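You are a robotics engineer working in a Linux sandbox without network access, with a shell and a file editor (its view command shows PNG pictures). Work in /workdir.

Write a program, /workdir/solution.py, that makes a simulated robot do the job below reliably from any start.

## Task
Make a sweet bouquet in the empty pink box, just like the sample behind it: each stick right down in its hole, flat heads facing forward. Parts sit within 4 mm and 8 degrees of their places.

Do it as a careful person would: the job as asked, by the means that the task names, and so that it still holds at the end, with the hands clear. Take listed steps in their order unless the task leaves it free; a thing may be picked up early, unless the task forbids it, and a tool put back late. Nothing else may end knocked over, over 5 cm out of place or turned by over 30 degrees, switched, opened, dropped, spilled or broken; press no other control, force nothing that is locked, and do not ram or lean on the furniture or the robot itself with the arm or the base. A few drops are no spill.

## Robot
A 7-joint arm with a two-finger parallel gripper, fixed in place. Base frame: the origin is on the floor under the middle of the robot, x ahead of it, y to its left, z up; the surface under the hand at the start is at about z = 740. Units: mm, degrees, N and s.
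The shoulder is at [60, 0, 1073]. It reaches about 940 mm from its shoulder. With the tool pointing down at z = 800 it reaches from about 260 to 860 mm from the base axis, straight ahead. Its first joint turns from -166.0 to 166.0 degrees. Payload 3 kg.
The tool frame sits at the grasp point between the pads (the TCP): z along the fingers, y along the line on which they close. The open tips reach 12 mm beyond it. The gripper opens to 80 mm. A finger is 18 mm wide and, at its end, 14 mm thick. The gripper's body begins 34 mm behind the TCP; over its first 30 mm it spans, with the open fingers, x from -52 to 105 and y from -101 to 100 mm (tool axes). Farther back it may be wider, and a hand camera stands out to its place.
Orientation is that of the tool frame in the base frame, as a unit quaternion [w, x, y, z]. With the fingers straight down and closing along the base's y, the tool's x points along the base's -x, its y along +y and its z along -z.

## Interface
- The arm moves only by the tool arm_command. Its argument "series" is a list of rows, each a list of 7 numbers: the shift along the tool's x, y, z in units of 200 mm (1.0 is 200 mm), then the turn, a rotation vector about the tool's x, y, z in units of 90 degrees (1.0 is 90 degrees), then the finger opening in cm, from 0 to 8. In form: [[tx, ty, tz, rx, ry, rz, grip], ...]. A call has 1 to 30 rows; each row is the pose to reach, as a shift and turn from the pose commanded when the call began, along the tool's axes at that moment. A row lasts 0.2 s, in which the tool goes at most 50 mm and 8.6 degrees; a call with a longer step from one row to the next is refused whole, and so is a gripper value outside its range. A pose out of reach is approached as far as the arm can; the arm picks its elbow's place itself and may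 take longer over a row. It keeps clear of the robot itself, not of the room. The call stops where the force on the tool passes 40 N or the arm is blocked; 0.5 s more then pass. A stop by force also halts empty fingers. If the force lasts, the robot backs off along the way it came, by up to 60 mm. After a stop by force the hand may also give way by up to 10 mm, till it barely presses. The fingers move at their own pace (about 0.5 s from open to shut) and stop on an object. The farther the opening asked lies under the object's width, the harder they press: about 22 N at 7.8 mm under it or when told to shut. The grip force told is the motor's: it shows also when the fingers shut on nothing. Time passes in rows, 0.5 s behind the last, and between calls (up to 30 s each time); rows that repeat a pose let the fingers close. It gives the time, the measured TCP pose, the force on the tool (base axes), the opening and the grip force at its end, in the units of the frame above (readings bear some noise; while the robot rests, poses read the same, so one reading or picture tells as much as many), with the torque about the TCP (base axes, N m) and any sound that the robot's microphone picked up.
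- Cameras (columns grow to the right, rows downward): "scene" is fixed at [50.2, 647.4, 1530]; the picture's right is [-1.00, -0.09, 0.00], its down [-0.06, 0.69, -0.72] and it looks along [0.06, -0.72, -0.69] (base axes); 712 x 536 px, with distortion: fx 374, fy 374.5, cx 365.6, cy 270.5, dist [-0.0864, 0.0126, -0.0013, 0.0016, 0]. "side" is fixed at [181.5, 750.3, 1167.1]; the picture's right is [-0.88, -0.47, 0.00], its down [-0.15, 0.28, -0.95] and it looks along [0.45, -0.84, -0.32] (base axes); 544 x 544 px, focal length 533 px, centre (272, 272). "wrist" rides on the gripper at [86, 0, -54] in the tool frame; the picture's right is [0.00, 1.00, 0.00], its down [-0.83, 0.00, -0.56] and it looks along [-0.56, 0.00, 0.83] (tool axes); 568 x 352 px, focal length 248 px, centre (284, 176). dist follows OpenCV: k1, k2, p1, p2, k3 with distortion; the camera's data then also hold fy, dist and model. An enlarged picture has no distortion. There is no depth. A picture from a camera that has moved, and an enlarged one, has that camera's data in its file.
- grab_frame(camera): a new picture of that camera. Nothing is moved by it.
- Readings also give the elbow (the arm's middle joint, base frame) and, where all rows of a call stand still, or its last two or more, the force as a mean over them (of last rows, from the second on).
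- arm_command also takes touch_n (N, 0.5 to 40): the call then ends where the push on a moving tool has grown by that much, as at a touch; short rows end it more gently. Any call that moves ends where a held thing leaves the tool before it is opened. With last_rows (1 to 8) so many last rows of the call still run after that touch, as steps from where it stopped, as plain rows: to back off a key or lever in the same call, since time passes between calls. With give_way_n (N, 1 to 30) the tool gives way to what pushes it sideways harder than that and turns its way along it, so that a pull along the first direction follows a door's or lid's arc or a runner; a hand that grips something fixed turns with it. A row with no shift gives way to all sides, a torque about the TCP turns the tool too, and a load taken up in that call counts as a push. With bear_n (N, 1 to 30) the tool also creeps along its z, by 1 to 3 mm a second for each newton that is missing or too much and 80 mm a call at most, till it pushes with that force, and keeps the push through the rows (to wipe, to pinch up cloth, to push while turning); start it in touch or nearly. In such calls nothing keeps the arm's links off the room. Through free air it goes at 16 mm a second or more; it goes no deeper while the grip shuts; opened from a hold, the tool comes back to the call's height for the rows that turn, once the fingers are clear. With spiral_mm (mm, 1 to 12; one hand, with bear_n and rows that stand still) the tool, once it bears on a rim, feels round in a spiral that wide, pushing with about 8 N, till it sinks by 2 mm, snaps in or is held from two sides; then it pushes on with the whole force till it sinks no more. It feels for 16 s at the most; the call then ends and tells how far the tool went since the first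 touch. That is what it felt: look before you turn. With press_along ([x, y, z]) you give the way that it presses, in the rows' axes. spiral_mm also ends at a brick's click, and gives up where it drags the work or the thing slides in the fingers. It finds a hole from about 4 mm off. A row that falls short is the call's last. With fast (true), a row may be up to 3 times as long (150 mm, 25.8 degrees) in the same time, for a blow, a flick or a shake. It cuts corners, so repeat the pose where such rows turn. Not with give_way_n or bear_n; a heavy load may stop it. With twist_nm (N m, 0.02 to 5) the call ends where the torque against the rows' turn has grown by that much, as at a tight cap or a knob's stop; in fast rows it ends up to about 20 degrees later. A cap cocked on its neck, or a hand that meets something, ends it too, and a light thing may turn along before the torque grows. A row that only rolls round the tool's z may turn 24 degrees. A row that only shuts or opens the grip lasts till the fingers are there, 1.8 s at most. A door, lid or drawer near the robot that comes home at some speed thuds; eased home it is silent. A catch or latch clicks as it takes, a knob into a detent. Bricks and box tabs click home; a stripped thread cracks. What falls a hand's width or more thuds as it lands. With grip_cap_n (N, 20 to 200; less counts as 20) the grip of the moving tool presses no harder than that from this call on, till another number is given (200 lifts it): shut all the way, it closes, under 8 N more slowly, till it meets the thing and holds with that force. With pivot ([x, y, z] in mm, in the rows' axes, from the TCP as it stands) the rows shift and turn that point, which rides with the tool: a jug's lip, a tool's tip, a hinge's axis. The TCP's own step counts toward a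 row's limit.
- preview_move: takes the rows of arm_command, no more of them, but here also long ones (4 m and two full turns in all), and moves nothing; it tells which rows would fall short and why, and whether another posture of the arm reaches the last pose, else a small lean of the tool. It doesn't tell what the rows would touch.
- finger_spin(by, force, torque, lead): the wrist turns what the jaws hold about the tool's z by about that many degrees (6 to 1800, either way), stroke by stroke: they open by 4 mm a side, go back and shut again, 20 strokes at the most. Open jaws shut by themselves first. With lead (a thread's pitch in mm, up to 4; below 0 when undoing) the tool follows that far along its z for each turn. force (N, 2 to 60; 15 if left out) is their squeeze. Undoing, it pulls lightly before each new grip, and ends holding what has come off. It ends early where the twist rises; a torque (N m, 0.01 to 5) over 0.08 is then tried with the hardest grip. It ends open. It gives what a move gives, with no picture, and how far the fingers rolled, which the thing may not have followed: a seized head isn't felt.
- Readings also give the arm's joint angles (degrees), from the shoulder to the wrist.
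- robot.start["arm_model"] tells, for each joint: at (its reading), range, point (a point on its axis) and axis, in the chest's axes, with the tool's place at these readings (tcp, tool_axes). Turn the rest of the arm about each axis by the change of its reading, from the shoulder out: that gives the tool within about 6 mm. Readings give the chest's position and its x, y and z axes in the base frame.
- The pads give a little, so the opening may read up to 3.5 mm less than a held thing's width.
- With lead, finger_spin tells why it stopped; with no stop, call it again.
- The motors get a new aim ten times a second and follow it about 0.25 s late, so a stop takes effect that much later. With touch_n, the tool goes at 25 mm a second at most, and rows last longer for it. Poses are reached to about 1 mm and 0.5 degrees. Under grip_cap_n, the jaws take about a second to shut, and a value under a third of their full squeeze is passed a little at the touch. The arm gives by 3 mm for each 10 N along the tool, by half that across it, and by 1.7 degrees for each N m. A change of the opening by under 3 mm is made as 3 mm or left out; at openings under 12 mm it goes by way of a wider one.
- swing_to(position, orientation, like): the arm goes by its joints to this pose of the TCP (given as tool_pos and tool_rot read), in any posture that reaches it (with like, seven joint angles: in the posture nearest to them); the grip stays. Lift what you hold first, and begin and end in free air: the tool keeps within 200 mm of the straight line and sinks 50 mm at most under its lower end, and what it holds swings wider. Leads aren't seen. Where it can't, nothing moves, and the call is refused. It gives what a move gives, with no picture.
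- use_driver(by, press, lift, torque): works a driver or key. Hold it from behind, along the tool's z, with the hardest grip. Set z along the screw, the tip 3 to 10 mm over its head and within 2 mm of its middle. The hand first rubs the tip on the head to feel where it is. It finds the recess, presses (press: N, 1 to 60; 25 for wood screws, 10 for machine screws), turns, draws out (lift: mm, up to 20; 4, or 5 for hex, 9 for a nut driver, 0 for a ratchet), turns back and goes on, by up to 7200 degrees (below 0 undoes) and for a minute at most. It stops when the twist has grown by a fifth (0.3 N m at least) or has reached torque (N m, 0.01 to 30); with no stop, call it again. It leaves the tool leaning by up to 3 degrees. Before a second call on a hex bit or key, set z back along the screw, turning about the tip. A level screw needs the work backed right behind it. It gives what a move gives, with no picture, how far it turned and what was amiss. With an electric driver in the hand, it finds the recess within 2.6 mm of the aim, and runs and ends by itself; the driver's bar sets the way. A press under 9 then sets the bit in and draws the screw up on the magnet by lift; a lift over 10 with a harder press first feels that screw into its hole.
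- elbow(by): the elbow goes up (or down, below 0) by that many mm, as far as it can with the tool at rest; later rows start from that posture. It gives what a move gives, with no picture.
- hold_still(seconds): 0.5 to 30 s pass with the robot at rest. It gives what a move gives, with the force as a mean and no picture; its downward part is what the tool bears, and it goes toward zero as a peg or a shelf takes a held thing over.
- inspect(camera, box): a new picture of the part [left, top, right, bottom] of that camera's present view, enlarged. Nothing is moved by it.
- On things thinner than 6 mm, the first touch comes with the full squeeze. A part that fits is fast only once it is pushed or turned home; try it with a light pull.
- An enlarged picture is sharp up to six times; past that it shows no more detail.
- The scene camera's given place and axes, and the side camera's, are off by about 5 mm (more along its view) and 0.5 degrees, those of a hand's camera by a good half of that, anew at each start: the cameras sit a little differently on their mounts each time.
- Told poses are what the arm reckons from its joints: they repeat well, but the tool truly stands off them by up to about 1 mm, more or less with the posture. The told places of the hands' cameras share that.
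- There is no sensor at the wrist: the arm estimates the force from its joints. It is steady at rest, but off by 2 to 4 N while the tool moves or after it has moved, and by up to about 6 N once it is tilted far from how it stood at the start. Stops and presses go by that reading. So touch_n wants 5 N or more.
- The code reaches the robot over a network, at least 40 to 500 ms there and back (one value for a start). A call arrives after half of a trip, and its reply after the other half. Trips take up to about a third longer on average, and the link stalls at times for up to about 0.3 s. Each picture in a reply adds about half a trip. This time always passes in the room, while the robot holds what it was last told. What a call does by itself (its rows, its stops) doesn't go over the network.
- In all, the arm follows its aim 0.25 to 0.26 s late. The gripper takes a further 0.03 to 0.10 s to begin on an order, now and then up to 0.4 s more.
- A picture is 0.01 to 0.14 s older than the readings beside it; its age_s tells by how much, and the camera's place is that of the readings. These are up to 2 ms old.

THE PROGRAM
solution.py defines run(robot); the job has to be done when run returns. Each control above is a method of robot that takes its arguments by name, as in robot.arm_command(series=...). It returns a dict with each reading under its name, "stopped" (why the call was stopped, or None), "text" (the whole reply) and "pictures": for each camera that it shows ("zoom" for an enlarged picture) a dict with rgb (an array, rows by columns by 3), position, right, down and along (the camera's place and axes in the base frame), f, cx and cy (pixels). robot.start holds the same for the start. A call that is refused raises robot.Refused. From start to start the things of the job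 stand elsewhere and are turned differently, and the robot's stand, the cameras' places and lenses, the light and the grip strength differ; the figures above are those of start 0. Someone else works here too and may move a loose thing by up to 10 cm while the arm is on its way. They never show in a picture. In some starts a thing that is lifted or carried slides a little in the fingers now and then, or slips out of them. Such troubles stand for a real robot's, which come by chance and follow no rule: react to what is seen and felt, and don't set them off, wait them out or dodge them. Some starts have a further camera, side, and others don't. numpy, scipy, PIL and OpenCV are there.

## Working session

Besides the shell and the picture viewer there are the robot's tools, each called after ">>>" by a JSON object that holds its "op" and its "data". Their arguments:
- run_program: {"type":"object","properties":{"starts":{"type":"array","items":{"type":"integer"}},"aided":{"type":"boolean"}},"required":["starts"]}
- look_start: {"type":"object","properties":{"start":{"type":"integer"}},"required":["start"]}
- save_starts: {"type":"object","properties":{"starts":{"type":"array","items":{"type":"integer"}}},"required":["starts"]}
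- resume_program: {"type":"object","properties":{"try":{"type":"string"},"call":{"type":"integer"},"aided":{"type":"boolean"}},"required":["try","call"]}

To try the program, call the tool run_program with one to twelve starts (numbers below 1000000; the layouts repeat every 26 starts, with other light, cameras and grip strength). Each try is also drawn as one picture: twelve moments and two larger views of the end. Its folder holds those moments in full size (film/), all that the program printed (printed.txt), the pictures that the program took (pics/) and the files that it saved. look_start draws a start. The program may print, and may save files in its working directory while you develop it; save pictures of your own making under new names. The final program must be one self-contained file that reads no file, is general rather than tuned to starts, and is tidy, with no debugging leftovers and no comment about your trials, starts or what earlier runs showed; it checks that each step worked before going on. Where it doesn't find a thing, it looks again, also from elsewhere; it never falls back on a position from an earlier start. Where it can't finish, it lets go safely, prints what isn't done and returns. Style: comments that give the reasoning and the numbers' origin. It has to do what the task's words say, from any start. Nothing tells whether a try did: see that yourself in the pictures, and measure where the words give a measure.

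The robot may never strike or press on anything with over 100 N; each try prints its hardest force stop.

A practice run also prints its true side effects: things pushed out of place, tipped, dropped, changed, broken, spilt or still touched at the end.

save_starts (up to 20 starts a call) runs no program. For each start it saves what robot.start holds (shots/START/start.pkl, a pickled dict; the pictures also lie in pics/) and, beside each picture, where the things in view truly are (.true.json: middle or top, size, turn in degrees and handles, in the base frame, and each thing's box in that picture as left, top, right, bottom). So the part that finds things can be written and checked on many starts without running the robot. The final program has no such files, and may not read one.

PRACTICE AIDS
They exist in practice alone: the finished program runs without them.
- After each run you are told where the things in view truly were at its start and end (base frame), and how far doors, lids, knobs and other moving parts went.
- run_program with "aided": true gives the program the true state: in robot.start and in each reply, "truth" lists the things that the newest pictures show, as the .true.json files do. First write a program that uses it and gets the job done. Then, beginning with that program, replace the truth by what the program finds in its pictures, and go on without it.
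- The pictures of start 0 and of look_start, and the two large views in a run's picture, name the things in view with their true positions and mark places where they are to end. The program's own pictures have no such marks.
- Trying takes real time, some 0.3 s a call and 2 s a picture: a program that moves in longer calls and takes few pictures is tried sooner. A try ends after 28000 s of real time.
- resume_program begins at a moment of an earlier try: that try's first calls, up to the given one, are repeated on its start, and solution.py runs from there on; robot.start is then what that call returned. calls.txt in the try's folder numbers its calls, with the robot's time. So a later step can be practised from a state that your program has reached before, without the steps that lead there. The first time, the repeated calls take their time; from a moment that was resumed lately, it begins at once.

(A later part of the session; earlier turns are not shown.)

```bash
cd /workdir; cat src/j_work.py src/k_run.py; cat exp_work.py exp_pre.py mkkeys.py mk.sh
```

```text
# ---------------------------------------------------------------- making the moves

TOUCH = 6.0         # N; the reading wanders by up to 4 N while the arm moves
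# Where a stick's tip tries for its hole, round where that should be. The countersink takes
# a tip that is 3 mm off, so these leave no gap.
PECKS = [radius * turn(360 * k / count * EZ) @ EX for radius, count in ((3.5, 6), (7.5, 12)) for k in range(count)]


def log(*words):  # DEV
    print(*[np.round(w, 1) if isinstance(w, (float, np.ndarray, np.floating)) else w for w in words])  # DEV


def difference(a, b):
    """How far two poses are apart, in mm and in degrees."""
    return np.linalg.norm((a - b)[:3, 3]), np.linalg.norm(turn_of(a[:3, :3].T @ b[:3, :3]))


class Worker(Surveyor):
    """Takes and places the sweets, and checks each step by eye and by touch."""

    def __init__(self, robot):
        super().__init__(robot)
        self.planner = Planner(self.arm, self.scene)
        self.focus = None       # the place of the work in hand

    def confirm(self, view, holder=None):
        """Holds a new view against the scene, and fits the block at hand anew unless its
        top is seen at under 20 degrees."""
        scene = self.scene
        for sweet in scene.sweets:
            if view.frames(sweet.pose[:3, 3], -15) and view.scale(sweet.pose[:3, 3]) > 0.8:
                share, seen = colour_share(sweet, [view], [scene.blind(view, sweet)])
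                if seen > 0.6 and share < 0.1:
                    raise Surprise(f"a {sweet} is no longer where it was", sweet.pose[:3, 3])
        if holder and angle_between(view.eye - holder.pose[:3, 3], EZ) < 70:
            before = holder.pose  # DEV
            fits = scene.refit_holder(holder, [view], known=True)
            log("   holder", fits, (holder.pose - before)[:2, 3], difference(holder.pose, before)[1])  # DEV
            if fits is False:
                raise Surprise(f"the {holder.name} is no longer where it was", holder.pose[:3, 3])

    def sight(self, sweet, holder=None):
        """Takes a picture and fits a sweet anew to it, unless it is hidden."""
        view = self.picture()
        self.confirm(view, holder)
        before = sweet.pose
        quality = self.scene.refit(sweet, [view], [self.scene.blind(view, sweet)])
        log("   sight", quality and quality * 100, (sweet.pose - before)[:3, 3], turn_of(before[:3, :3].T @ sweet.pose[:3, :3]))  # DEV
        if quality is not None and quality < 0.2:
            sweet.pose = before
            raise Surprise(f"a {sweet} is not as it should be", before[:3, 3])

    def check_load(self, view):
        """Finds how the held sweet lies in the hand. The pads fix its place between them;
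        it may have slid along them or turned, most easily about their line of closing.
        Each fit starts from the grip as it was, so that their errors do not add up."""
        load = self.arm.load
        if not self.arm.holds():
            raise Surprise(f"a {load.sweet} slipped out of the fingers")
        sweet, blind, fits = load.sweet, cv2.dilate(view.fingers, disc(3)), []
        slides = lattice((0, -7, 7), [0], (0, -7, 7), (0, -14, 14))
        for slide in slides[np.argsort(np.count_nonzero(slides, axis=1), kind="stable")[:19]]:
            sweet.pose = view.tool @ pose(turn(slide[3] * EY), slide[:3]) @ load.taken
            leeway = np.array((1.5, 0.4, 1, 2, 3, 3)) * ((3, 1, 4, 2, 3, 2) if fits else 1)
            shares = fit_sweet(sweet, [view], [blind], view.tool, leeway)
            fits.append((sum(shares) - 0.25 * bool(fits), inverse(view.tool) @ sweet.pose))
            if fits[-1][0] > 1.0:
                break
        best = int(np.argmax([fit[0] for fit in fits]))
        load.grip = fits[best][1]
        log("   load", len(fits), best, fits[best][0] * 100, "head", (load.grip - load.taken)[:3, 3], "turn", turn_of(load.grip[:3, :3] @ load.taken[:3, :3].T),  # DEV
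            "tip", carry(load.grip, sweet.kind.tip) - carry(load.taken, sweet.kind.tip), "w", self.arm.width())  # DEV
        if best:
            load.taken = load.grip

    def approach(self, tool, opening):
        """Goes to a pose with the fingers no wider than need be, and opens them there."""
        arm = self.arm
        if opening < arm.opening:
            arm.grip(opening)
        if not self.travel(tool, self.scene.obstacles()):
            self.planner.failed.append(backed(tool, -HOVER))
            raise Surprise("the hand found no way to its work")
        if opening > arm.opening:
            arm.grip(opening)

    def pinch(self, move):
        """Looks at a sweet from close by, comes in round it and shuts the fingers on it."""
        arm, sweet = self.arm, move.sweet
        self.approach(backed(sweet.pose @ move.hold, HOVER), move.width + 2 * GAP)
        self.sight(sweet, sweet.holder)
        tool = sweet.pose @ move.hold
        arm.move(backed(tool, HOVER))
        arm.touch(tool, TOUCH + 2)
        there = difference(arm.measured(), tool)[0] < 3
        if there:
            arm.grip(0)
            arm.load = Load(sweet, inverse(arm.measured()) @ sweet.pose, move.width)
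        log("   shut", there, arm.width(), move.width, np.array(arm.reading["contact_force"]), (arm.measured() - tool)[:3, 3])  # DEV
        if not arm.holds():
            arm.load = None
            arm.grip(max(arm.width(), move.width) + 2 * GAP)
            arm.move(backed(arm.aim, HOVER), step=15)
            self.planner.failed.append(tool)
            sweet.seen_close = False
            raise Surprise(f"the fingers did not get a {sweet} between them")
        self.scene.sweets.remove(sweet)

    def take(self, move):
        self.pinch(move)
        sweet = move.sweet
        sweet.holder = sweet.hole = None
        if not self.arm.move(shifted(self.arm.aim, move.out), step=15):
            raise Surprise(f"a {sweet} did not come up ({self.arm.reading['stopped']})")

    def lower(self, place, axis, force=TOUCH):
        """Lowers the held sweet by touch, to 2.5 mm past its place; tells how far short it stays."""
        arm = self.arm
        arm.touch(shifted(place, -2.5 * axis) @ inverse(arm.load.grip), force)
        if not arm.holds():
            raise Surprise(f"a {arm.load.sweet} slipped out of the fingers")
        short = (arm.measured() @ arm.load.grip - place)[:3, 3] @ axis
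        log("   down", short, bool(arm.reading["stopped"]), np.array(arm.reading["contact_force"]))  # DEV
        return short

    def insert(self, spot):
        """Looks at stick and hole, and tries; looks and tries again; then pecks round about.
        A stick that is well into the hole may need a firmer push. Gives the seat."""
        arm, load, axis = self.arm, self.arm.load, unit(spot.out)
        in_holder = inverse(spot.holder.pose) @ spot.pose
        for peck in [None, None] + PECKS:
            if peck is None:
                view = self.picture()
                self.check_load(view)
                self.confirm(view, spot.holder)
            seat = spot.holder.pose @ in_holder
            aim = seat if peck is None else shifted(seat, peck)
            arm.move(shifted(aim, spot.out if peck is None else (HOLE_DEPTH + 6) * axis) @ inverse(load.grip), step=15)
            short = self.lower(aim, axis)
            if 3 < short < HOLE_DEPTH - 8:
                short = self.lower(aim, axis, 2.5 * TOUCH)
            if short < HOLE_DEPTH - 12:
                load.sweet.amiss = short > 3
                return seat
            arm.move(shifted(aim, spot.out if peck is None else (HOLE_DEPTH + 6) * axis) @ inverse(load.grip), step=15)
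        arm.move(shifted(seat, spot.out) @ inverse(load.grip), step=15)
        load.unsure = True
        raise Surprise(f"a {load.sweet} did not go into its hole")

    def release(self, place, holder=None, hole=None):
        arm, sweet = self.arm, self.arm.load.sweet
        opening, arm.load = arm.load.width + 2 * GAP, None
        arm.grip(opening)
        sweet.pose, sweet.holder, sweet.hole = place, holder, hole
        self.scene.sweets.append(sweet)
        arm.move(backed(arm.aim, HOVER), step=15)

    def put(self, spot):
        arm, scene, load = self.arm, self.scene, self.arm.load
        sweet, self.focus = load.sweet, spot.pose[:3, 3]
        if not self.travel(shifted(spot.pose, spot.out) @ inverse(load.grip), scene.obstacles()):
            self.planner.failed.append(spot.pose @ inverse(load.grip))
            raise Surprise(f"the hand found no way with a {sweet}")
        self.planner.detours[str(sweet)] += spot.holder is not scene.box
        if spot.holder:
            self.release(self.insert(spot), spot.holder, spot.hole)
            sweet.amiss |= sweet.kind is not BALL and not on_faces(inverse(load.taken))
            self.sight(sweet)
        else:
            self.check_load(self.picture())
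            if self.lower(shifted(spot.pose, -8 * EZ), EZ) > 25:
                arm.move(shifted(arm.aim, spot.out), step=15)
                raise Surprise(f"a {sweet} met something on its way down to the table")
            self.release(spot.pose)
            self.examine(sweet)

    def right(self, move):
        """Pinches a sweet in its hole, by the faces if it has any, turns it to face forward
        and presses it home."""
        sweet, spot = move.sweet, move.spot
        self.planner.rightings[spot.hole] += 1
        in_holder = inverse(spot.holder.pose) @ spot.pose
        self.pinch(move)
        seat = spot.holder.pose @ in_holder
        self.arm.move(shifted(seat, 2 * unit(spot.out)) @ inverse(self.arm.load.grip))
        sweet.amiss = self.lower(seat, unit(spot.out), 2 * TOUCH) > 3
        self.release(seat, spot.holder, spot.hole)

    def drag(self, drag):
        """The force is held at a touch's while the hand goes along; at that the pads hold a
        head better than the table does."""
        arm, sweet = self.arm, drag.sweet
        self.planner.detours[str(sweet)] += 1
        self.approach(shifted(drag.tool, HOVER * EZ), 0)
        before = sweet.pose
        self.sight(sweet)
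        tool = shifted(drag.tool, (sweet.pose - before)[:3, 3])
        arm.move(shifted(tool, HOVER * EZ))
        arm.touch(shifted(tool, -4 * EZ), TOUCH)
        landed = abs((arm.measured() - tool)[2, 3]) < 3
        log("   press", (arm.measured() - tool)[:3, 3])  # DEV
        if landed:
            down = (arm.aim[:3, :3].T @ -EZ).tolist()
            arm.follow(arm.path(arm.aim, shifted(arm.aim, drag.by), step=6), bear_n=TOUCH, press_along=down)
            arm.aim = arm.measured()
            log("   dragged", (arm.aim - tool)[:3, 3], arm.reading["stopped"], np.array(arm.reading["contact_force"]))  # DEV
            sweet.pose = shifted(sweet.pose, (arm.aim - tool)[:3, 3] * (1, 1, 0))
        else:
            self.planner.failed.append(tool)
        arm.move(shifted(arm.aim, HOVER * EZ), step=15)
        self.examine(sweet)

    def examine(self, sweet):
        """Looks from two sides at a sweet that has just been let go of on the table."""
        count, before = len(self.scene.sweets), sweet.pose  # DEV
        self.scene.review(sweet, self.close_views(sweet))
        log("   lies", (self.scene.sweets[-1].pose - before)[:3, 3], difference(self.scene.sweets[-1].pose, before)[1], self.scene.sweets[-1].quality * 100)  # DEV
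        if str(sweet) in self.scene.lacking():
            raise Surprise(f"a {sweet} does not lie where it was left")

    def check_box(self):
        """Looks at the bouquet from above and from both sides. What is more than 3 mm too
        high or 5 degrees turned is amiss, which leaves a margin to the 4 mm and 8 degrees."""
        scene, box = self.scene, self.scene.box
        self.focus = box.pose[:3, 3]
        views = [view for aside in (-20, 0, 20)
                 for view in self.look(carry(box.pose, 60 * EZ), 300, box.pose[:3, :3] @ turn(aside * EY) @ (0, -0.15, 1), 330)]
        if views and scene.refit_holder(box, views, known=True) is False:
            raise Surprise("the box is no longer where it was")
        for sweet in [sweet for sweet in scene.sweets if sweet.holder is box]:
            quality = scene.refit(sweet, *scene.clear_views(sweet, views))
            if quality is not None and quality < 0.2:
                raise Surprise(f"a {sweet} is not in its place in the box")
            off = inverse(box.seat(sweet.hole, sweet.kind)) @ sweet.pose
            turned = 0 if sweet.kind is BALL else wrap(heading(off[:3, 0]), 180)
            log("   check", sweet.hole, quality and quality * 100, off[:3, 3], turned)  # DEV
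            sweet.amiss = off[2, 3] > 3 or abs(turned) > 5

    def step(self, move):
        self.focus = move.sweet.pose[:3, 3]
        log(describe(move))  # DEV
        if isinstance(move, Drag):
            self.drag(move)
        elif move.sweet.holder and (move.sweet.holder, move.sweet.hole) == (move.spot.holder, move.spot.hole):
            self.right(move)
        else:
            if not self.arm.load:
                self.take(move)
            self.put(move.spot)

    def rise(self):
        """Draws the hand straight up, or else up and inward, to where it is clear of everything."""
        arm, obstacles = self.arm, self.scene.obstacles()
        if arm.load and not arm.holds():
            arm.load = None
        stations = stations_above(arm.aim)
        return any(self.travel(tool, obstacles) for tool in stations[stations[:, 2, 3] >= 1000])

    def work(self):
        """Moves on as long as there is a move. After a surprise the scene is looked over anew,
        and the box is checked whenever a row of it is full, while the hand can still get at it."""
        scene, surprise, checked, stuck = self.scene, None, set(), False
        self.survey()
        for _ in range(100):        # a plain run takes about 25 turns
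            try:
                if surprise:
                    place, surprise = surprise.place if surprise.place is not None else self.focus, None
                    self.rise()
                    self.survey(place)
                filled = {sweet.hole for sweet in scene.sweets if scene.placed(sweet)}
                if not self.arm.load and any(row <= filled and not row <= checked for row in scene.box.rows()):
                    self.check_box()
                    checked = {sweet.hole for sweet in scene.sweets if scene.placed(sweet)}
                move = self.planner.next_move()
                if move:
                    stuck = False
                    self.step(move)
                elif stuck or not scene.unfilled():
                    return
                else:
                    stuck = True
                    self.planner.failed.clear()
                    self.rise()
                    self.survey()
            except Surprise as new:
                log("SURPRISE", new)  # DEV
                surprise = new

    def leave(self):
        """Lays down whatever is still in the hand, and takes the hand away."""
        arm = self.arm
        if arm.holds():
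            arm.load.unsure = True
            move = self.planner.route([arm.load.sweet], [], aside=True)
            if move:
                self.put(move.spot)
        if arm.holds():         # no good place was found: straight down, till it rests on something
            arm.touch(shifted(arm.aim, (self.scene.table.z - arm.aim[2, 3]) * EZ), TOUCH)
            self.release(arm.measured() @ arm.load.grip)
        self.rise()


def run(robot):
    worker = Worker(robot)
    try:
        worker.work()
    except (Unfinished, Surprise, robot.Refused) as reason:
        print(f"Stopped: {reason}.")
    scene = worker.scene
    for _ in range(3 if scene.table and scene.table.found else 0):
        try:
            worker.leave()
            break
        except (Surprise, robot.Refused) as reason:
            print(f"While leaving: {reason}.")
    for hole in scene.free_holes(scene.sample):
        print(f"Not done: the sample's hole {hole} could not be read.")
    for hole in scene.unfilled():
        print(f"Not done: the {scene.wanted(hole)} for hole {hole} is not in its place.")
    if scene.pattern and not scene.unfilled():
        print(f"The bouquet is made: {len(scene.pattern)} sweets stand as in the sample.")

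import pickle,time,traceback
def describe(m):
    t0=m.sweet.pose@m.hold; t1=m.spot.pose@m.hold
    c=np.abs(m.hold[:3,1]); fam='ball' if m.sweet.kind is BALL else 'face' if c[1]>.9 else 'long' if c[2]>.9 else 'edge'
    src='loose' if not m.sweet.holder else m.sweet.holder.name
    return f"{m.sweet} {src}->{m.spot.holder.name if m.spot.holder else 'table'} {m.spot.hole} {fam} tilt {angle_between(m.hold[:3,2],-EZ):.0f} lean {angle_between(t0[:3,2],-EZ):.0f},{angle_between(t1[:3,2],-EZ):.0f} cost {m.cost:.1f} pic {len(PICS)}"
PICS=[]
def dump(S,name,robot,pics):
    sc=S.scene
    def H(h): return None if h is None else sc.holders().index(h)
    pickle.dump(dict(start=robot.start,pics=pics,error=S.camera.error,wood=S.camera.wood,z=sc.table.z,edges=sc.table.edges,pillars=sc.table.pillars,
        holders=[(h.name,h.pose) for h in sc.holders()],sweets=[(s.kind.name,s.colour,s.pose,H(s.holder),s.hole,s.quality) for s in sc.sweets+sc.pattern],aim=S.arm.aim,reading=S.arm.reading),open(name,'wb'))
def run(robot):
    import sys,io
    t0=time.time(); out=sys.stdout; sys.stdout=open('log.txt','w',buffering=1)
    S=Worker(robot); init=View.__init__
    def keep(self,picture,camera,opening,load=None):
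        init(self,picture,camera,opening,load); PICS.append((picture,opening))
    View.__init__=keep
    survey=S.survey
    def first(*a,**k):
        r=survey(*a,**k)
        if not hasattr(S,'dumped'): S.dumped=1; dump(S,'world.pkl',robot,list(PICS))
        return r
    S.survey=first
    err=''
    try: S.work()
    except Exception as e: print(traceback.format_exc()); err=repr(e)
    sys.stdout=out
    print('t',round(time.time()-t0),'pics',len(PICS),'unfilled',S.scene.unfilled(),err)
    dump(S,'end.pkl',robot,PICS)

import pickle,glob
def preload(S,robot):
    """loads the surveyed scene of this very start, so that experiments can skip the survey"""
    keys=pickle.load(open('/workdir/v/keys.pkl','rb'))
    now=np.r_[robot.start['joint angles'],robot.start['pictures']['wrist']['rgb'].mean((0,1))]
    W=keys[min(keys,key=lambda k:np.abs(np.array(k)-now).sum())]; sc=S.scene
    t=Table.__new__(Table); t.__dict__.update(W['table']); sc.table=t
    H=[]
    for n,p in W['holders']:
        h={'box':sc.box,'sample':sc.sample}.get(n) or stand(); h.pose=p; H.append(h)
        if n=='stand': sc.stands.append(h)
    K={k.name:k for k in KINDS}
    for k,c,p,h,hole,q in W['sweets']:
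        s=Sweet(K[k],c,p,None if h is None else H[h],hole); s.quality=q; s.seen_close=True
        (sc.pattern if s.holder is sc.sample else sc.sweets).append(s)
    S.camera.error,S.camera.wood,S.camera.calibrated=W['error'],W['wood'],True
from dev import *
out={}
for d in WORLDS:
    sc,W=scene_of(d)
    if sc.box.pose is None: continue
    out[tuple(np.r_[W['start']['joint angles'],W['start']['pictures']['wrist']['rgb'].mean((0,1))])]=dict(table=sc.table.__dict__,**{k:W[k] for k in ('error','wood','holders','sweets')})
pickle.dump(out,open('v/keys.pkl','wb'))
#!/bin/bash
cd /workdir; cat src/*.py $1 > solution.py; python3 -m py_compile solution.py && wc -l solution.py
```

```bash
cd /workdir; grep -n "touch_n" -B6 -A10 v/src_ctx4/j_work.py | head -120; ls runs | tail -12; head -60 runs/012_start*/log.txt | cut -c1-200 | head -70
```

```text
65-        quality = self.sight(sweet, view)
66-        log("   sight", quality and quality * 100, (sweet.pose - before)[:3, 3], difference(sweet.pose, before)[1])  # DEV
67-        if quality is not None and quality < 0.2:
68-            raise Surprise(f"a {sweet} is not as it was")
69-        tool = sweet.pose @ move.hold
70-        arm.move(backed(tool, HOVER))
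71:        there = arm.move(tool, touch_n=TOUCH + 2)
72-        if not there and difference(arm.aim, tool)[0] > 2.5:
73-            log("   stop", arm.reading["stopped"], difference(arm.aim, tool)[0])  # DEV
74-            arm.move(backed(tool, HOVER))
75-            self.planner.failed.append(tool)
76-            raise Surprise(f"the fingers met something on their way to a {sweet}")
77-        arm.grip(0)
78-        log("   shut", there, arm.width(), move.width, np.array(arm.reading["contact_force"]), (arm.measured() - tool)[:3, 3])  # DEV
79-        if abs(arm.width() - move.width + 1) > 5:
80-            arm.grip(max(arm.width(), move.width) + 2 * GAP)
81-            arm.move(backed(tool, HOVER))
--
98-        for attempt in range(4):
99-            view = self.picture()
100-            self.check_load(view)
101-            self.confirm(view, holder)
102-            seat = holder.pose @ in_holder if holder else seat
103-            arm.move(shifted(seat, spot.out) @ inverse(load.grip))
104:            arm.move(shifted(seat, -2.5 * axis) @ inverse(load.grip), touch_n=TOUCH)
105-            short = (arm.measured() @ load.grip - seat)[:3, 3] @ axis
106-            log("   down", short, arm.reading["stopped"], np.array(arm.reading["contact_force"]))  # DEV
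107-            if short < 3:
108-                break
109-            arm.move(shifted(seat, spot.out) @ inverse(load.grip), step=15)
110-        else:
111-            raise Surprise(f"a {sweet} did not go into its hole")
112-        arm.load = None
113-        arm.grip(arm.width() + 2 * GAP + 2)
114-        sweet.pose, sweet.holder, sweet.hole = seat, holder, spot.hole
013_start8
013_start9
014_start17
014_start19
014_start20
014_start21
014_start22
014_start23
014_start25
015_start4
016_start16
016_start7
green ball stand->box 3 ball tilt 0 lean 3,0 cost 0.0 pic 26
   holder True [0.7 0.4] 0.1
   sight 97.5 [ 0.5  0.  -0.2] 1.8
   shut True 25.7 27.1 [-1.5  0.5 -0.1] [-0.5  0.2 -0.3]
   load [ 48.  130.8] head [-0.2  0.   0.1] turn [-1.5  1.6  0. ] tip [ 1.6  1.7 -0. ] w 25.7
   load [48.  61.5] head [-0.3  0.   0.3] turn [ 0.1  0.3 -0. ] tip [ 0.  -0.1  0.3] w 25.7
   holder True [0.1 0. ] 0.1
   down -0.9 stopped in row 4: the force on the tool changed by as much as was asked; the commanded pose now lies on the row's line, as far along as the tool got [-1.3  1.1  0.4]
   seat 95.0 [-1.3  2.  -0.5] [-1.8 -1.   7.5]
red ball stand->box 1 ball tilt 0 lean 2,14 cost 0.0 pic 30
   holder True [-0.2 -0.1] 0.0
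   sight 62.4 [ 0.6 -0.7 -0.2] 2.1
   shut True 25.7 27.1 [-2.  -0.2 -0.3] [-1.3  0.7 -0.6]
   load [ 20.8 130.8] head [0.1 0.  0.4] turn [-1.6  0.5 -0. ] tip [0.6 1.8 0.4] w 25.7
   load [ 20.  130.8] head [ 0.  -0.   0.4] turn [-0.1  0.1  0. ] tip [0.2 0.1 0.4] w 25.7
   holder True [-0.2  0.2] 0.0
   down -2.3 None [-1.   1.5 -0.1]
   seat 65.0 [-1.1  0.8 -0.4] [-0.7 -1.  -4.3]
yellow ball stand->box 2 ball tilt 0 lean 3,7 cost 0.0 pic 34
   holder True [-0.1 -0.3] 0.1
   sight 79.6 [ 0.2 -0.8 -0.1] 4.3
   shut True 26.1 27.1 [-0.6  1.1  0.4] [-1.3  1.  -0.5]
   load [ 20. 100.] head [0.7 0.  1.3] turn [-2.1 -0.3 -0. ] tip [0.4 2.4 1.3] w 26.1
   load [48.  69.2] head [0.5 0.  1.1] turn [-0.4 -1.7  0. ] tip [-1.4  0.4  1.1] w 26.1
   holder True [-0.  -0.2] 0.0
   down -2.3 None [ 0.4  1.1 -0.4]
   seat 39.8 [-0.6  1.  -0.2] [-0.9 -0.5  4.8]
red ball stand->box 5 ball tilt 15 lean 16,7 cost 0.5 pic 38
   holder True [-0.8 -0.5] 0.0
   sight 54.7 [-0.7 -0.4 -0. ] 6.4
   shut True 26.4 27.1 [-2.5  1.1  1.8] [-0.4  0.3  0.3]
   load [ 53.8 128.6] head [ 1.4 -0.   2.3] turn [-0.3 -0.1  0.1] tip [1.3 0.3 2.4] w 26.4
   load [ 38.5 114.3] head [ 0.2 -0.   0.9] turn [-0.4 -1.7  0. ] tip [-1.7  0.5  1.4] w 26.4
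   holder True [-0.3 -0.1] 0.0
   down -2.5 None [ 0.   1.4 -0.4]
   seat 95.0 [ 0.6 -0.5  0.2] [0.4 0.5 6.2]
yellow ball stand->box 4 ball tilt 15 lean 16,8 cost 0.5 pic 42
   holder True [-0.9  0.9] 0.0
   sight 52.0 [-0.4  0.1  0.1] 1.4
   shut True 26.4 27.1 [-1.6  1.8  0.2] [-0.3  0.6  0.6]
   load [  7.7 128.6] head [0.6 0.  0.9] turn [ 0.1  0.8 -0. ] tip [ 1.5 -0.1  0.6] w 26.4
   load [ 34.6 121.4] head [ 0.9 -0.   1.8] turn [-0.2 -2.7 -0.1] tip [-2.1  0.2  2.5] w 26.4
   holder True [ 0.2 -0.1] 0.0
   down -2.6 None [-1.3  0.9 -1.4]
   seat 92.5 [-0.6 -0.9  0.4] [ 0.9 -0.5 -5.3]
blue swirl stand->box 6 edge tilt 15 lean 14,19 cost 2.0 pic 46
   holder True [ 0.  -0.9] 0.0
   sight 77.5 [ 0.  -1.5 -0.3] 3.5
   shut True 38.9 40.0 [-2.   2.2 -0.3] [-0.9  0.1  0.4]
   load [ 51.9 116.7] head [-0.4  0.   0.5] turn [-0.5  0.7  0. ] tip [0.7 0.8 0.2] w 38.9
   load [ 48.1 104.2] head [0.2 0.  1.8] turn [ 0.2 -0.8  0. ] tip [-1.1 -0.3  2.2] w 38.9
   holder True [0.5 0.3] 0.0
   down -2.0 None [-0.2 -0.1  0.2]
   seat 56.2 [-2.8 -0.5 -0.1] [ 0.2 -1.7  6.1]
pink swirl stand->box 8 edge tilt 15 lean 16,16 cost 2.0 pic 50
   holder True [1.1 0.7] 0.5
   sight 70.0 [ 0.9 -0.1 -0.1] 10.2
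   shut True 38.9 40.0 [-2.6  1.5  1.1] [-0.5  0.3  0.8]
   load [ 61.5 116.7] head [ 0.1 -0.   1.3] turn [-0.1 -0.2  0.2] tip [-0.2  0.3  1.4] w 38.9
   load [ 70.4 116.7] head [-0.4 -0.   0.2] turn [0.2 2.1 0.1] tip [ 3.2 -0.4 -0.9] w 38.9
```

```bash
cd /workdir; cat dev.py plansim.py psall.sh; cat exp_drag.py | head -60
```

```text
import glob,pickle,sys,time
src=''.join(open(f).read() for f in sorted(glob.glob('/workdir/src/*.py')))
import os
if not os.environ.get('DEV_NOBUILD'): open('/workdir/lib.py','w').write(src)
from lib import *
import lib
np.set_printoptions(precision=1,suppress=True,linewidth=170)
def mont(ims,n,fn='v/a.png',scale=1):
    ims=list(ims); h=max(i.shape[0] for i in ims); w=max(i.shape[1] for i in ims)
    ims=[np.pad(i,((0,h-i.shape[0]),(0,w-i.shape[1]),(0,0))) for i in ims]
    while len(ims)%n: ims.append(np.zeros_like(ims[0]))
    m=np.vstack([np.hstack(ims[i:i+n]) for i in range(0,len(ims),n)])[:,:,::-1]
    if scale!=1: m=cv2.resize(m,None,fx=scale,fy=scale,interpolation=cv2.INTER_AREA)
    cv2.imwrite(fn,m)
PAL=dict(wood=(90,70,40),dark=(40,20,20),white=(220,220,220),gold=(200,150,0),yellow=(255,255,0),red=(255,0,0),pink=(255,130,200),purple=(140,0,220),blue=(0,80,255),green=(0,200,0),orange=(255,120,0))
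def labels(v):
    im=np.zeros_like(v.rgb)
    for k,c in PAL.items(): im[v.mask(k)>0]=c
    im[v.hidden>0]=im[v.hidden>0]//2+np.array([0,60,60],np.uint8)
    return im
def load8(s):
    st,out=pickle.load(open(f'runs/008_start{s}/survey.pkl','rb'))
    cam=Camera(); return st,cam,[View(o[3],cam,80) for o in out]

def draw(v,sweets,k=2,im=None):
    im=cv2.resize(v.rgb if im is None else im,None,fx=k,fy=k,interpolation=cv2.INTER_CUBIC)
    for s in sweets:
        if not v.frames(s.pose[:3,3],120): continue
        P,n=head_outline(v,s)
        for p in v.project(carry(s.pose,np.r_[P,span(-s.kind.reach+(30 if s.holder else 0),-s.kind.neck,6)[:,None]*EZ])): cv2.circle(im,tuple(int(c) for c in np.clip((p+.5)*k-.5,-9999,9999).round()),1,(0,255,255),-1)
    return im
def crop(v,s,half=36,size=240,im=None):
    k=size/(2*half*v.scale(s.pose[:3,3])); big=draw(v,[s],k,im); p=((v.project(s.pose[:3,3])+.5)*k).astype(int)
    big=np.pad(big,((size,size),(size,size),(0,0))); return big[p[1]+size//2:p[1]+size//2+size,p[0]+size//2:p[0]+size//2+size]

def loadw(d,views=True):
    W=pickle.load(open(f'runs/{d}/world.pkl','rb')); cam=Camera(); cam.wood=W['wood']; cam.error=W['error']; cam.calibrated=True
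    return W,cam,[View(p,cam,o) for p,o in W['pics']] if views else None

import json
def truth(s):
    th={}
    for f in glob.glob(f'/workdir/shots/{s}/pics/*.true.json'):
        for t in json.load(open(f))['things']: th[(t['name'],tuple(t['centre']))]=t
    return list(th.values())
def centre(s): return carry(s.pose,(s.kind.half[2]-s.kind.reach)/2*EZ)
def scene_of(d,raw=False):
    import os; fn=f"/workdir/v/w/{d.split('start')[1]}.pkl"
    W=pickle.load(open(fn if d in WORLDS and not raw and os.path.exists(fn) else f'/workdir/runs/{d}/world.pkl','rb')); sc=Scene(Kinematics(W['start']))
    t=Table.__new__(Table); t.z=W['z']; t.edges=W['edges']; t.walls=[e for e in t.edges if e[1]>0]; t.pillars=W['pillars']
    t.axes=np.c_[t.edges[1][0],t.edges[3][0],EZ]
    t.to_pillar=t.STEP*(ndimage.distance_transform_edt(1-t.pillars)-ndimage.distance_transform_edt(t.pillars)); sc.table=t
    H=[]
    for n,p in W['holders']:
        h={'box':sc.box,'sample':sc.sample}.get(n) or stand(); h.pose=p; H.append(h)
        if n=='stand': sc.stands.append(h)
    K={k.name:k for k in KINDS}
    for k,c,p,h,hole,q in W['sweets']:
        s=Sweet(K[k],c,p,None if h is None else H[h],hole); s.quality=q
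        (sc.pattern if s.holder is sc.sample else sc.sweets).append(s)
    return sc,W
def check(d):
    sc,W=scene_of(d); T=truth(int(d.split('start')[1])%26); out=[]
    for s in sc.sweets:
        t=min([t for t in T if t['name'].startswith(s.kind.name)],key=lambda t:np.linalg.norm(t['centre']-centre(s)),default=None)
        e=np.linalg.norm(t['centre']-centre(s)) if t else 999
        if s.colour!='purple' and (e>3 or not s.holder): out.append(f"{s}{'' if s.holder else '*'} {e:.1f} q{s.quality:.2f}")
    print(d,'z',round(W['z'],1),'; '.join(out))

def planmap(sc,title='',k=0.55,mark=()):
    c=sc.box.pose[:3,3]; A=sc.table.axes; ax=max([s*A[:,i] for i in (0,1) for s in (1,-1)],key=lambda v:v@c); ay=np.cross(EZ,ax)
    H,Wd=int(820*k),int(1100*k); y0=c@ay
    def px(p): p=np.asarray(p,float); return np.stack([Wd/2-(p@ay-y0)*k,(1050-p@ax)*k],-1)
    u,v=np.meshgrid(np.arange(Wd),np.arange(H)); P=((Wd/2-u)/k+y0)[...,None]*ay+(1050-v/k)[...,None]*ax+sc.table.z*EZ
    im=np.full((H,Wd,3),(200,170,120),np.uint8); im[sc.table.inside(P)<0]=(90,90,90); im[sc.table.pillar_distance(P)<0]=(60,60,60)
    r=np.linalg.norm(P[...,:2],axis=-1); im[np.abs(r-860)<1.2]=(255,255,255)
    for h in sc.holders()[::-1]: cv2.fillConvexPoly(im,cv2.convexHull(px(h.corners()).astype(np.int32)),{'white':(250,240,240),'dark':(80,50,40),'wood':(160,130,90)}[h.shade])
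    for q in px(carry(sc.box.pose,sc.box.holes[:,:3,3])): cv2.circle(im,tuple(q.astype(int)),1,(0,0,0),-1)
    for s in sorted(sc.sweets+sc.pattern,key=lambda s:s.pose[2,3]):
        cv2.line(im,tuple(px(s.pose[:3,3]).astype(int)),tuple(px(carry(s.pose,s.kind.tip)).astype(int)),(255,255,255),2)
        for part in s.kind.parts: cv2.fillConvexPoly(im,cv2.convexHull(px(carry(s.pose,part)).astype(np.int32)),PAL[s.colour])
        if s in mark: cv2.circle(im,tuple(px(s.pose[:3,3]).astype(int)),22,(0,0,0),1)
    cv2.putText(im,title,(5,H-8),0,.7,(0,0,0),2); return im
WORLDS=[f'010_start{s}' for s in (0,1,2,3,6,7)]+[f'011_start{s}' for s in (11,12,13,14,18,24)]
WORLDS+=[f'013_start{s}' for s in (4,5,8,9,10,15,16)]+[f'014_start{s}' for s in (17,19,20,21,22,23,25)]
WORLDS.sort(key=lambda d:int(d.split('start')[1]))
import sys; sys.path.insert(0,'/workdir')
from dev import *
class R: pass
def desc(m):
    if isinstance(m,Drag): return f"{str(m.sweet):13s} DRAG {m.by[:2]} lean {angle_between(m.tool[:3,2],-EZ):.0f} cost {m.cost:.1f}"
    t0=m.sweet.pose@m.hold; t1=m.spot.pose@m.hold
    c=np.abs(m.hold[:3,1]); fam='stick' if m.width<5 else 'ball' if m.sweet.kind is BALL else 'face' if c[1]>.9 else 'long' if c[2]>.9 else 'edge'
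    src='loose' if not m.sweet.holder else m.sweet.holder.name
    return f"{str(m.sweet):13s} {src:5s}->{m.spot.holder.name if m.spot.holder else 'table':5s} {m.spot.hole} {fam} tilt {angle_between(m.hold[:3,2],-EZ):.0f} lean {angle_between(t0[:3,2],-EZ):.0f},{angle_between(t1[:3,2],-EZ):.0f} cost {m.cost:.1f}"
def sim(d,verbose=True):
    sc,W=scene_of(d); r=R(); r.start=W['start']; arm=Arm(r); arm.aim=W['aim']
    P=Planner(arm,sc); T=time.time(); n=0; log=[]
    while n<40 and time.time()-T<400:
        t=time.time()
        m=P.next_move()
        if not m: break
        log.append(desc(m)+f' {time.time()-t:.1f}s'); n+=1
        if isinstance(m,Drag):
            m.sweet.pose=shifted(m.sweet.pose,m.by); P.detours[str(m.sweet)]+=1; arm.aim=shifted(m.tool,m.by+HOVER*EZ); continue
        s=m.sweet; s.pose,s.holder,s.hole=m.spot.pose,m.spot.holder,m.spot.hole
        if s.holder is not sc.box: P.detours[str(s)]+=1
        arm.aim=backed(s.pose@m.hold,HOVER)
    if sc.unfilled(): log.append(f'STUCK {sc.unfilled()} '+str([(str(s),s.holder and s.holder.name,s.pose[:3,3],len(P.picks(s,sc.obstacles([s]))[0])) for s in sc.kit()]))
    print('==',d,n,'moves',round(time.time()-T),'s')
    for l in log:
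        if verbose or 'STUCK' in l or '->box' not in l or float(l.split('cost ')[1].split()[0])>9: print('  ',l)
if __name__=='__main__':
    for n in sys.argv[2:]: sim(WORLDS[int(n)],sys.argv[1]=='v'); sys.stdout.flush()
#!/bin/bash
# psall.sh q|v N... : plan simulation, two at a time
cd /workdir; m=$1; shift; python3 -c "import dev"; mkdir -p v/ps
printf '%s\n' "$@" | DEV_NOBUILD=1 OMP_NUM_THREADS=1 xargs -P2 -I{} sh -c "python3 plansim.py $m {} > v/ps/{}.txt 2>&1"
for n in "$@"; do cat v/ps/$n.txt; done

import os
def run(robot):
    np.set_printoptions(precision=1,suppress=True)
    print('can read',os.path.exists('/workdir/NOTES.md'))
    S=Surveyor(robot); preload(S,robot); sc,arm=S.scene,S.arm
    def tr(s):
        r=robot.grab_frame(camera='scene'); c=carry(s.pose,(s.kind.half[2]-s.kind.reach)/2*EZ)
        T=r['truth']; T=T['things'] if isinstance(T,dict) else T
        t=min([t for t in T if t['name'].startswith(s.kind.name)],key=lambda t:np.linalg.norm(t['centre']-c)); return np.r_[t['centre'],t['yaw']]
    arm.grip(0)
    s=min([s for s in sc.sweets if not s.holder and s.kind is not BALL],key=lambda s:-s.pose[1,3])
    for by,lean,mode in (((-30,10,0),0,'pos'),((-30,0,0),0,'bear'),((0,40,0),30,'bear'),((-40,0,0),30,'pos'),((-40,-20,0),50,'bear')):
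        name=str(s); top=s.pose[:3,3]+(s.kind.half[1])*EZ; ob=sc.obstacles([s]); by=np.array(by,float)
        rots=np.array([turn(a*EZ)@turn(lean*EY)@turn(r*EZ)@DOWN for a in range(0,360,30) for r in ((0,180) if lean else (0,))])
        tools=pose(rots,top-np.einsum('nij,nj->ni',rots,np.c_[9*np.sign(-rots[:,2,0]).round(3)*(lean>0),np.zeros(len(rots)),np.full(len(rots),12)]))
        room=np.min([np.minimum(ob.hand_room(t,0),ob.arm_room(t)[0]) for t in (tools,shifted(tools,by),shifted(tools,40*EZ))],0)
        tool=tools[room.argmax()]; print(name,'room',room.max(),'truth',(t0:=tr(s)))
        if room.max()<2 or not S.travel(shifted(tool,30*EZ),sc.obstacles()): continue
        arm.move(shifted(tool,5*EZ)); f0=np.array(arm.reading['contact_force'])
        arm.move(shifted(tool,-5*EZ),touch_n=6); print('  touch',bool(arm.reading['stopped']),(arm.measured()-tool)[:3,3],f0,arm.reading['contact_force'])
        a=arm.aim
        if mode=='bear':
            arm.follow(arm.path(arm.aim,shifted(arm.aim,by),step=6),bear_n=6,press_along=(arm.aim[:3,:3].T@-EZ).tolist()); arm.aim=arm.measured()
        else:
            arm.move(shifted(arm.aim,by-1.0*EZ),step=6)
        print('  drag',mode,arm.reading['stopped'],(arm.measured()-a)[:3,3],arm.reading['contact_force'])
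        arm.move(shifted(arm.aim,40*EZ),step=10); S.picture()
        t1=tr(s); print('  moved',t1-t0,'asked',by); s.pose=shifted(s.pose,(t1-t0)[:3])
```

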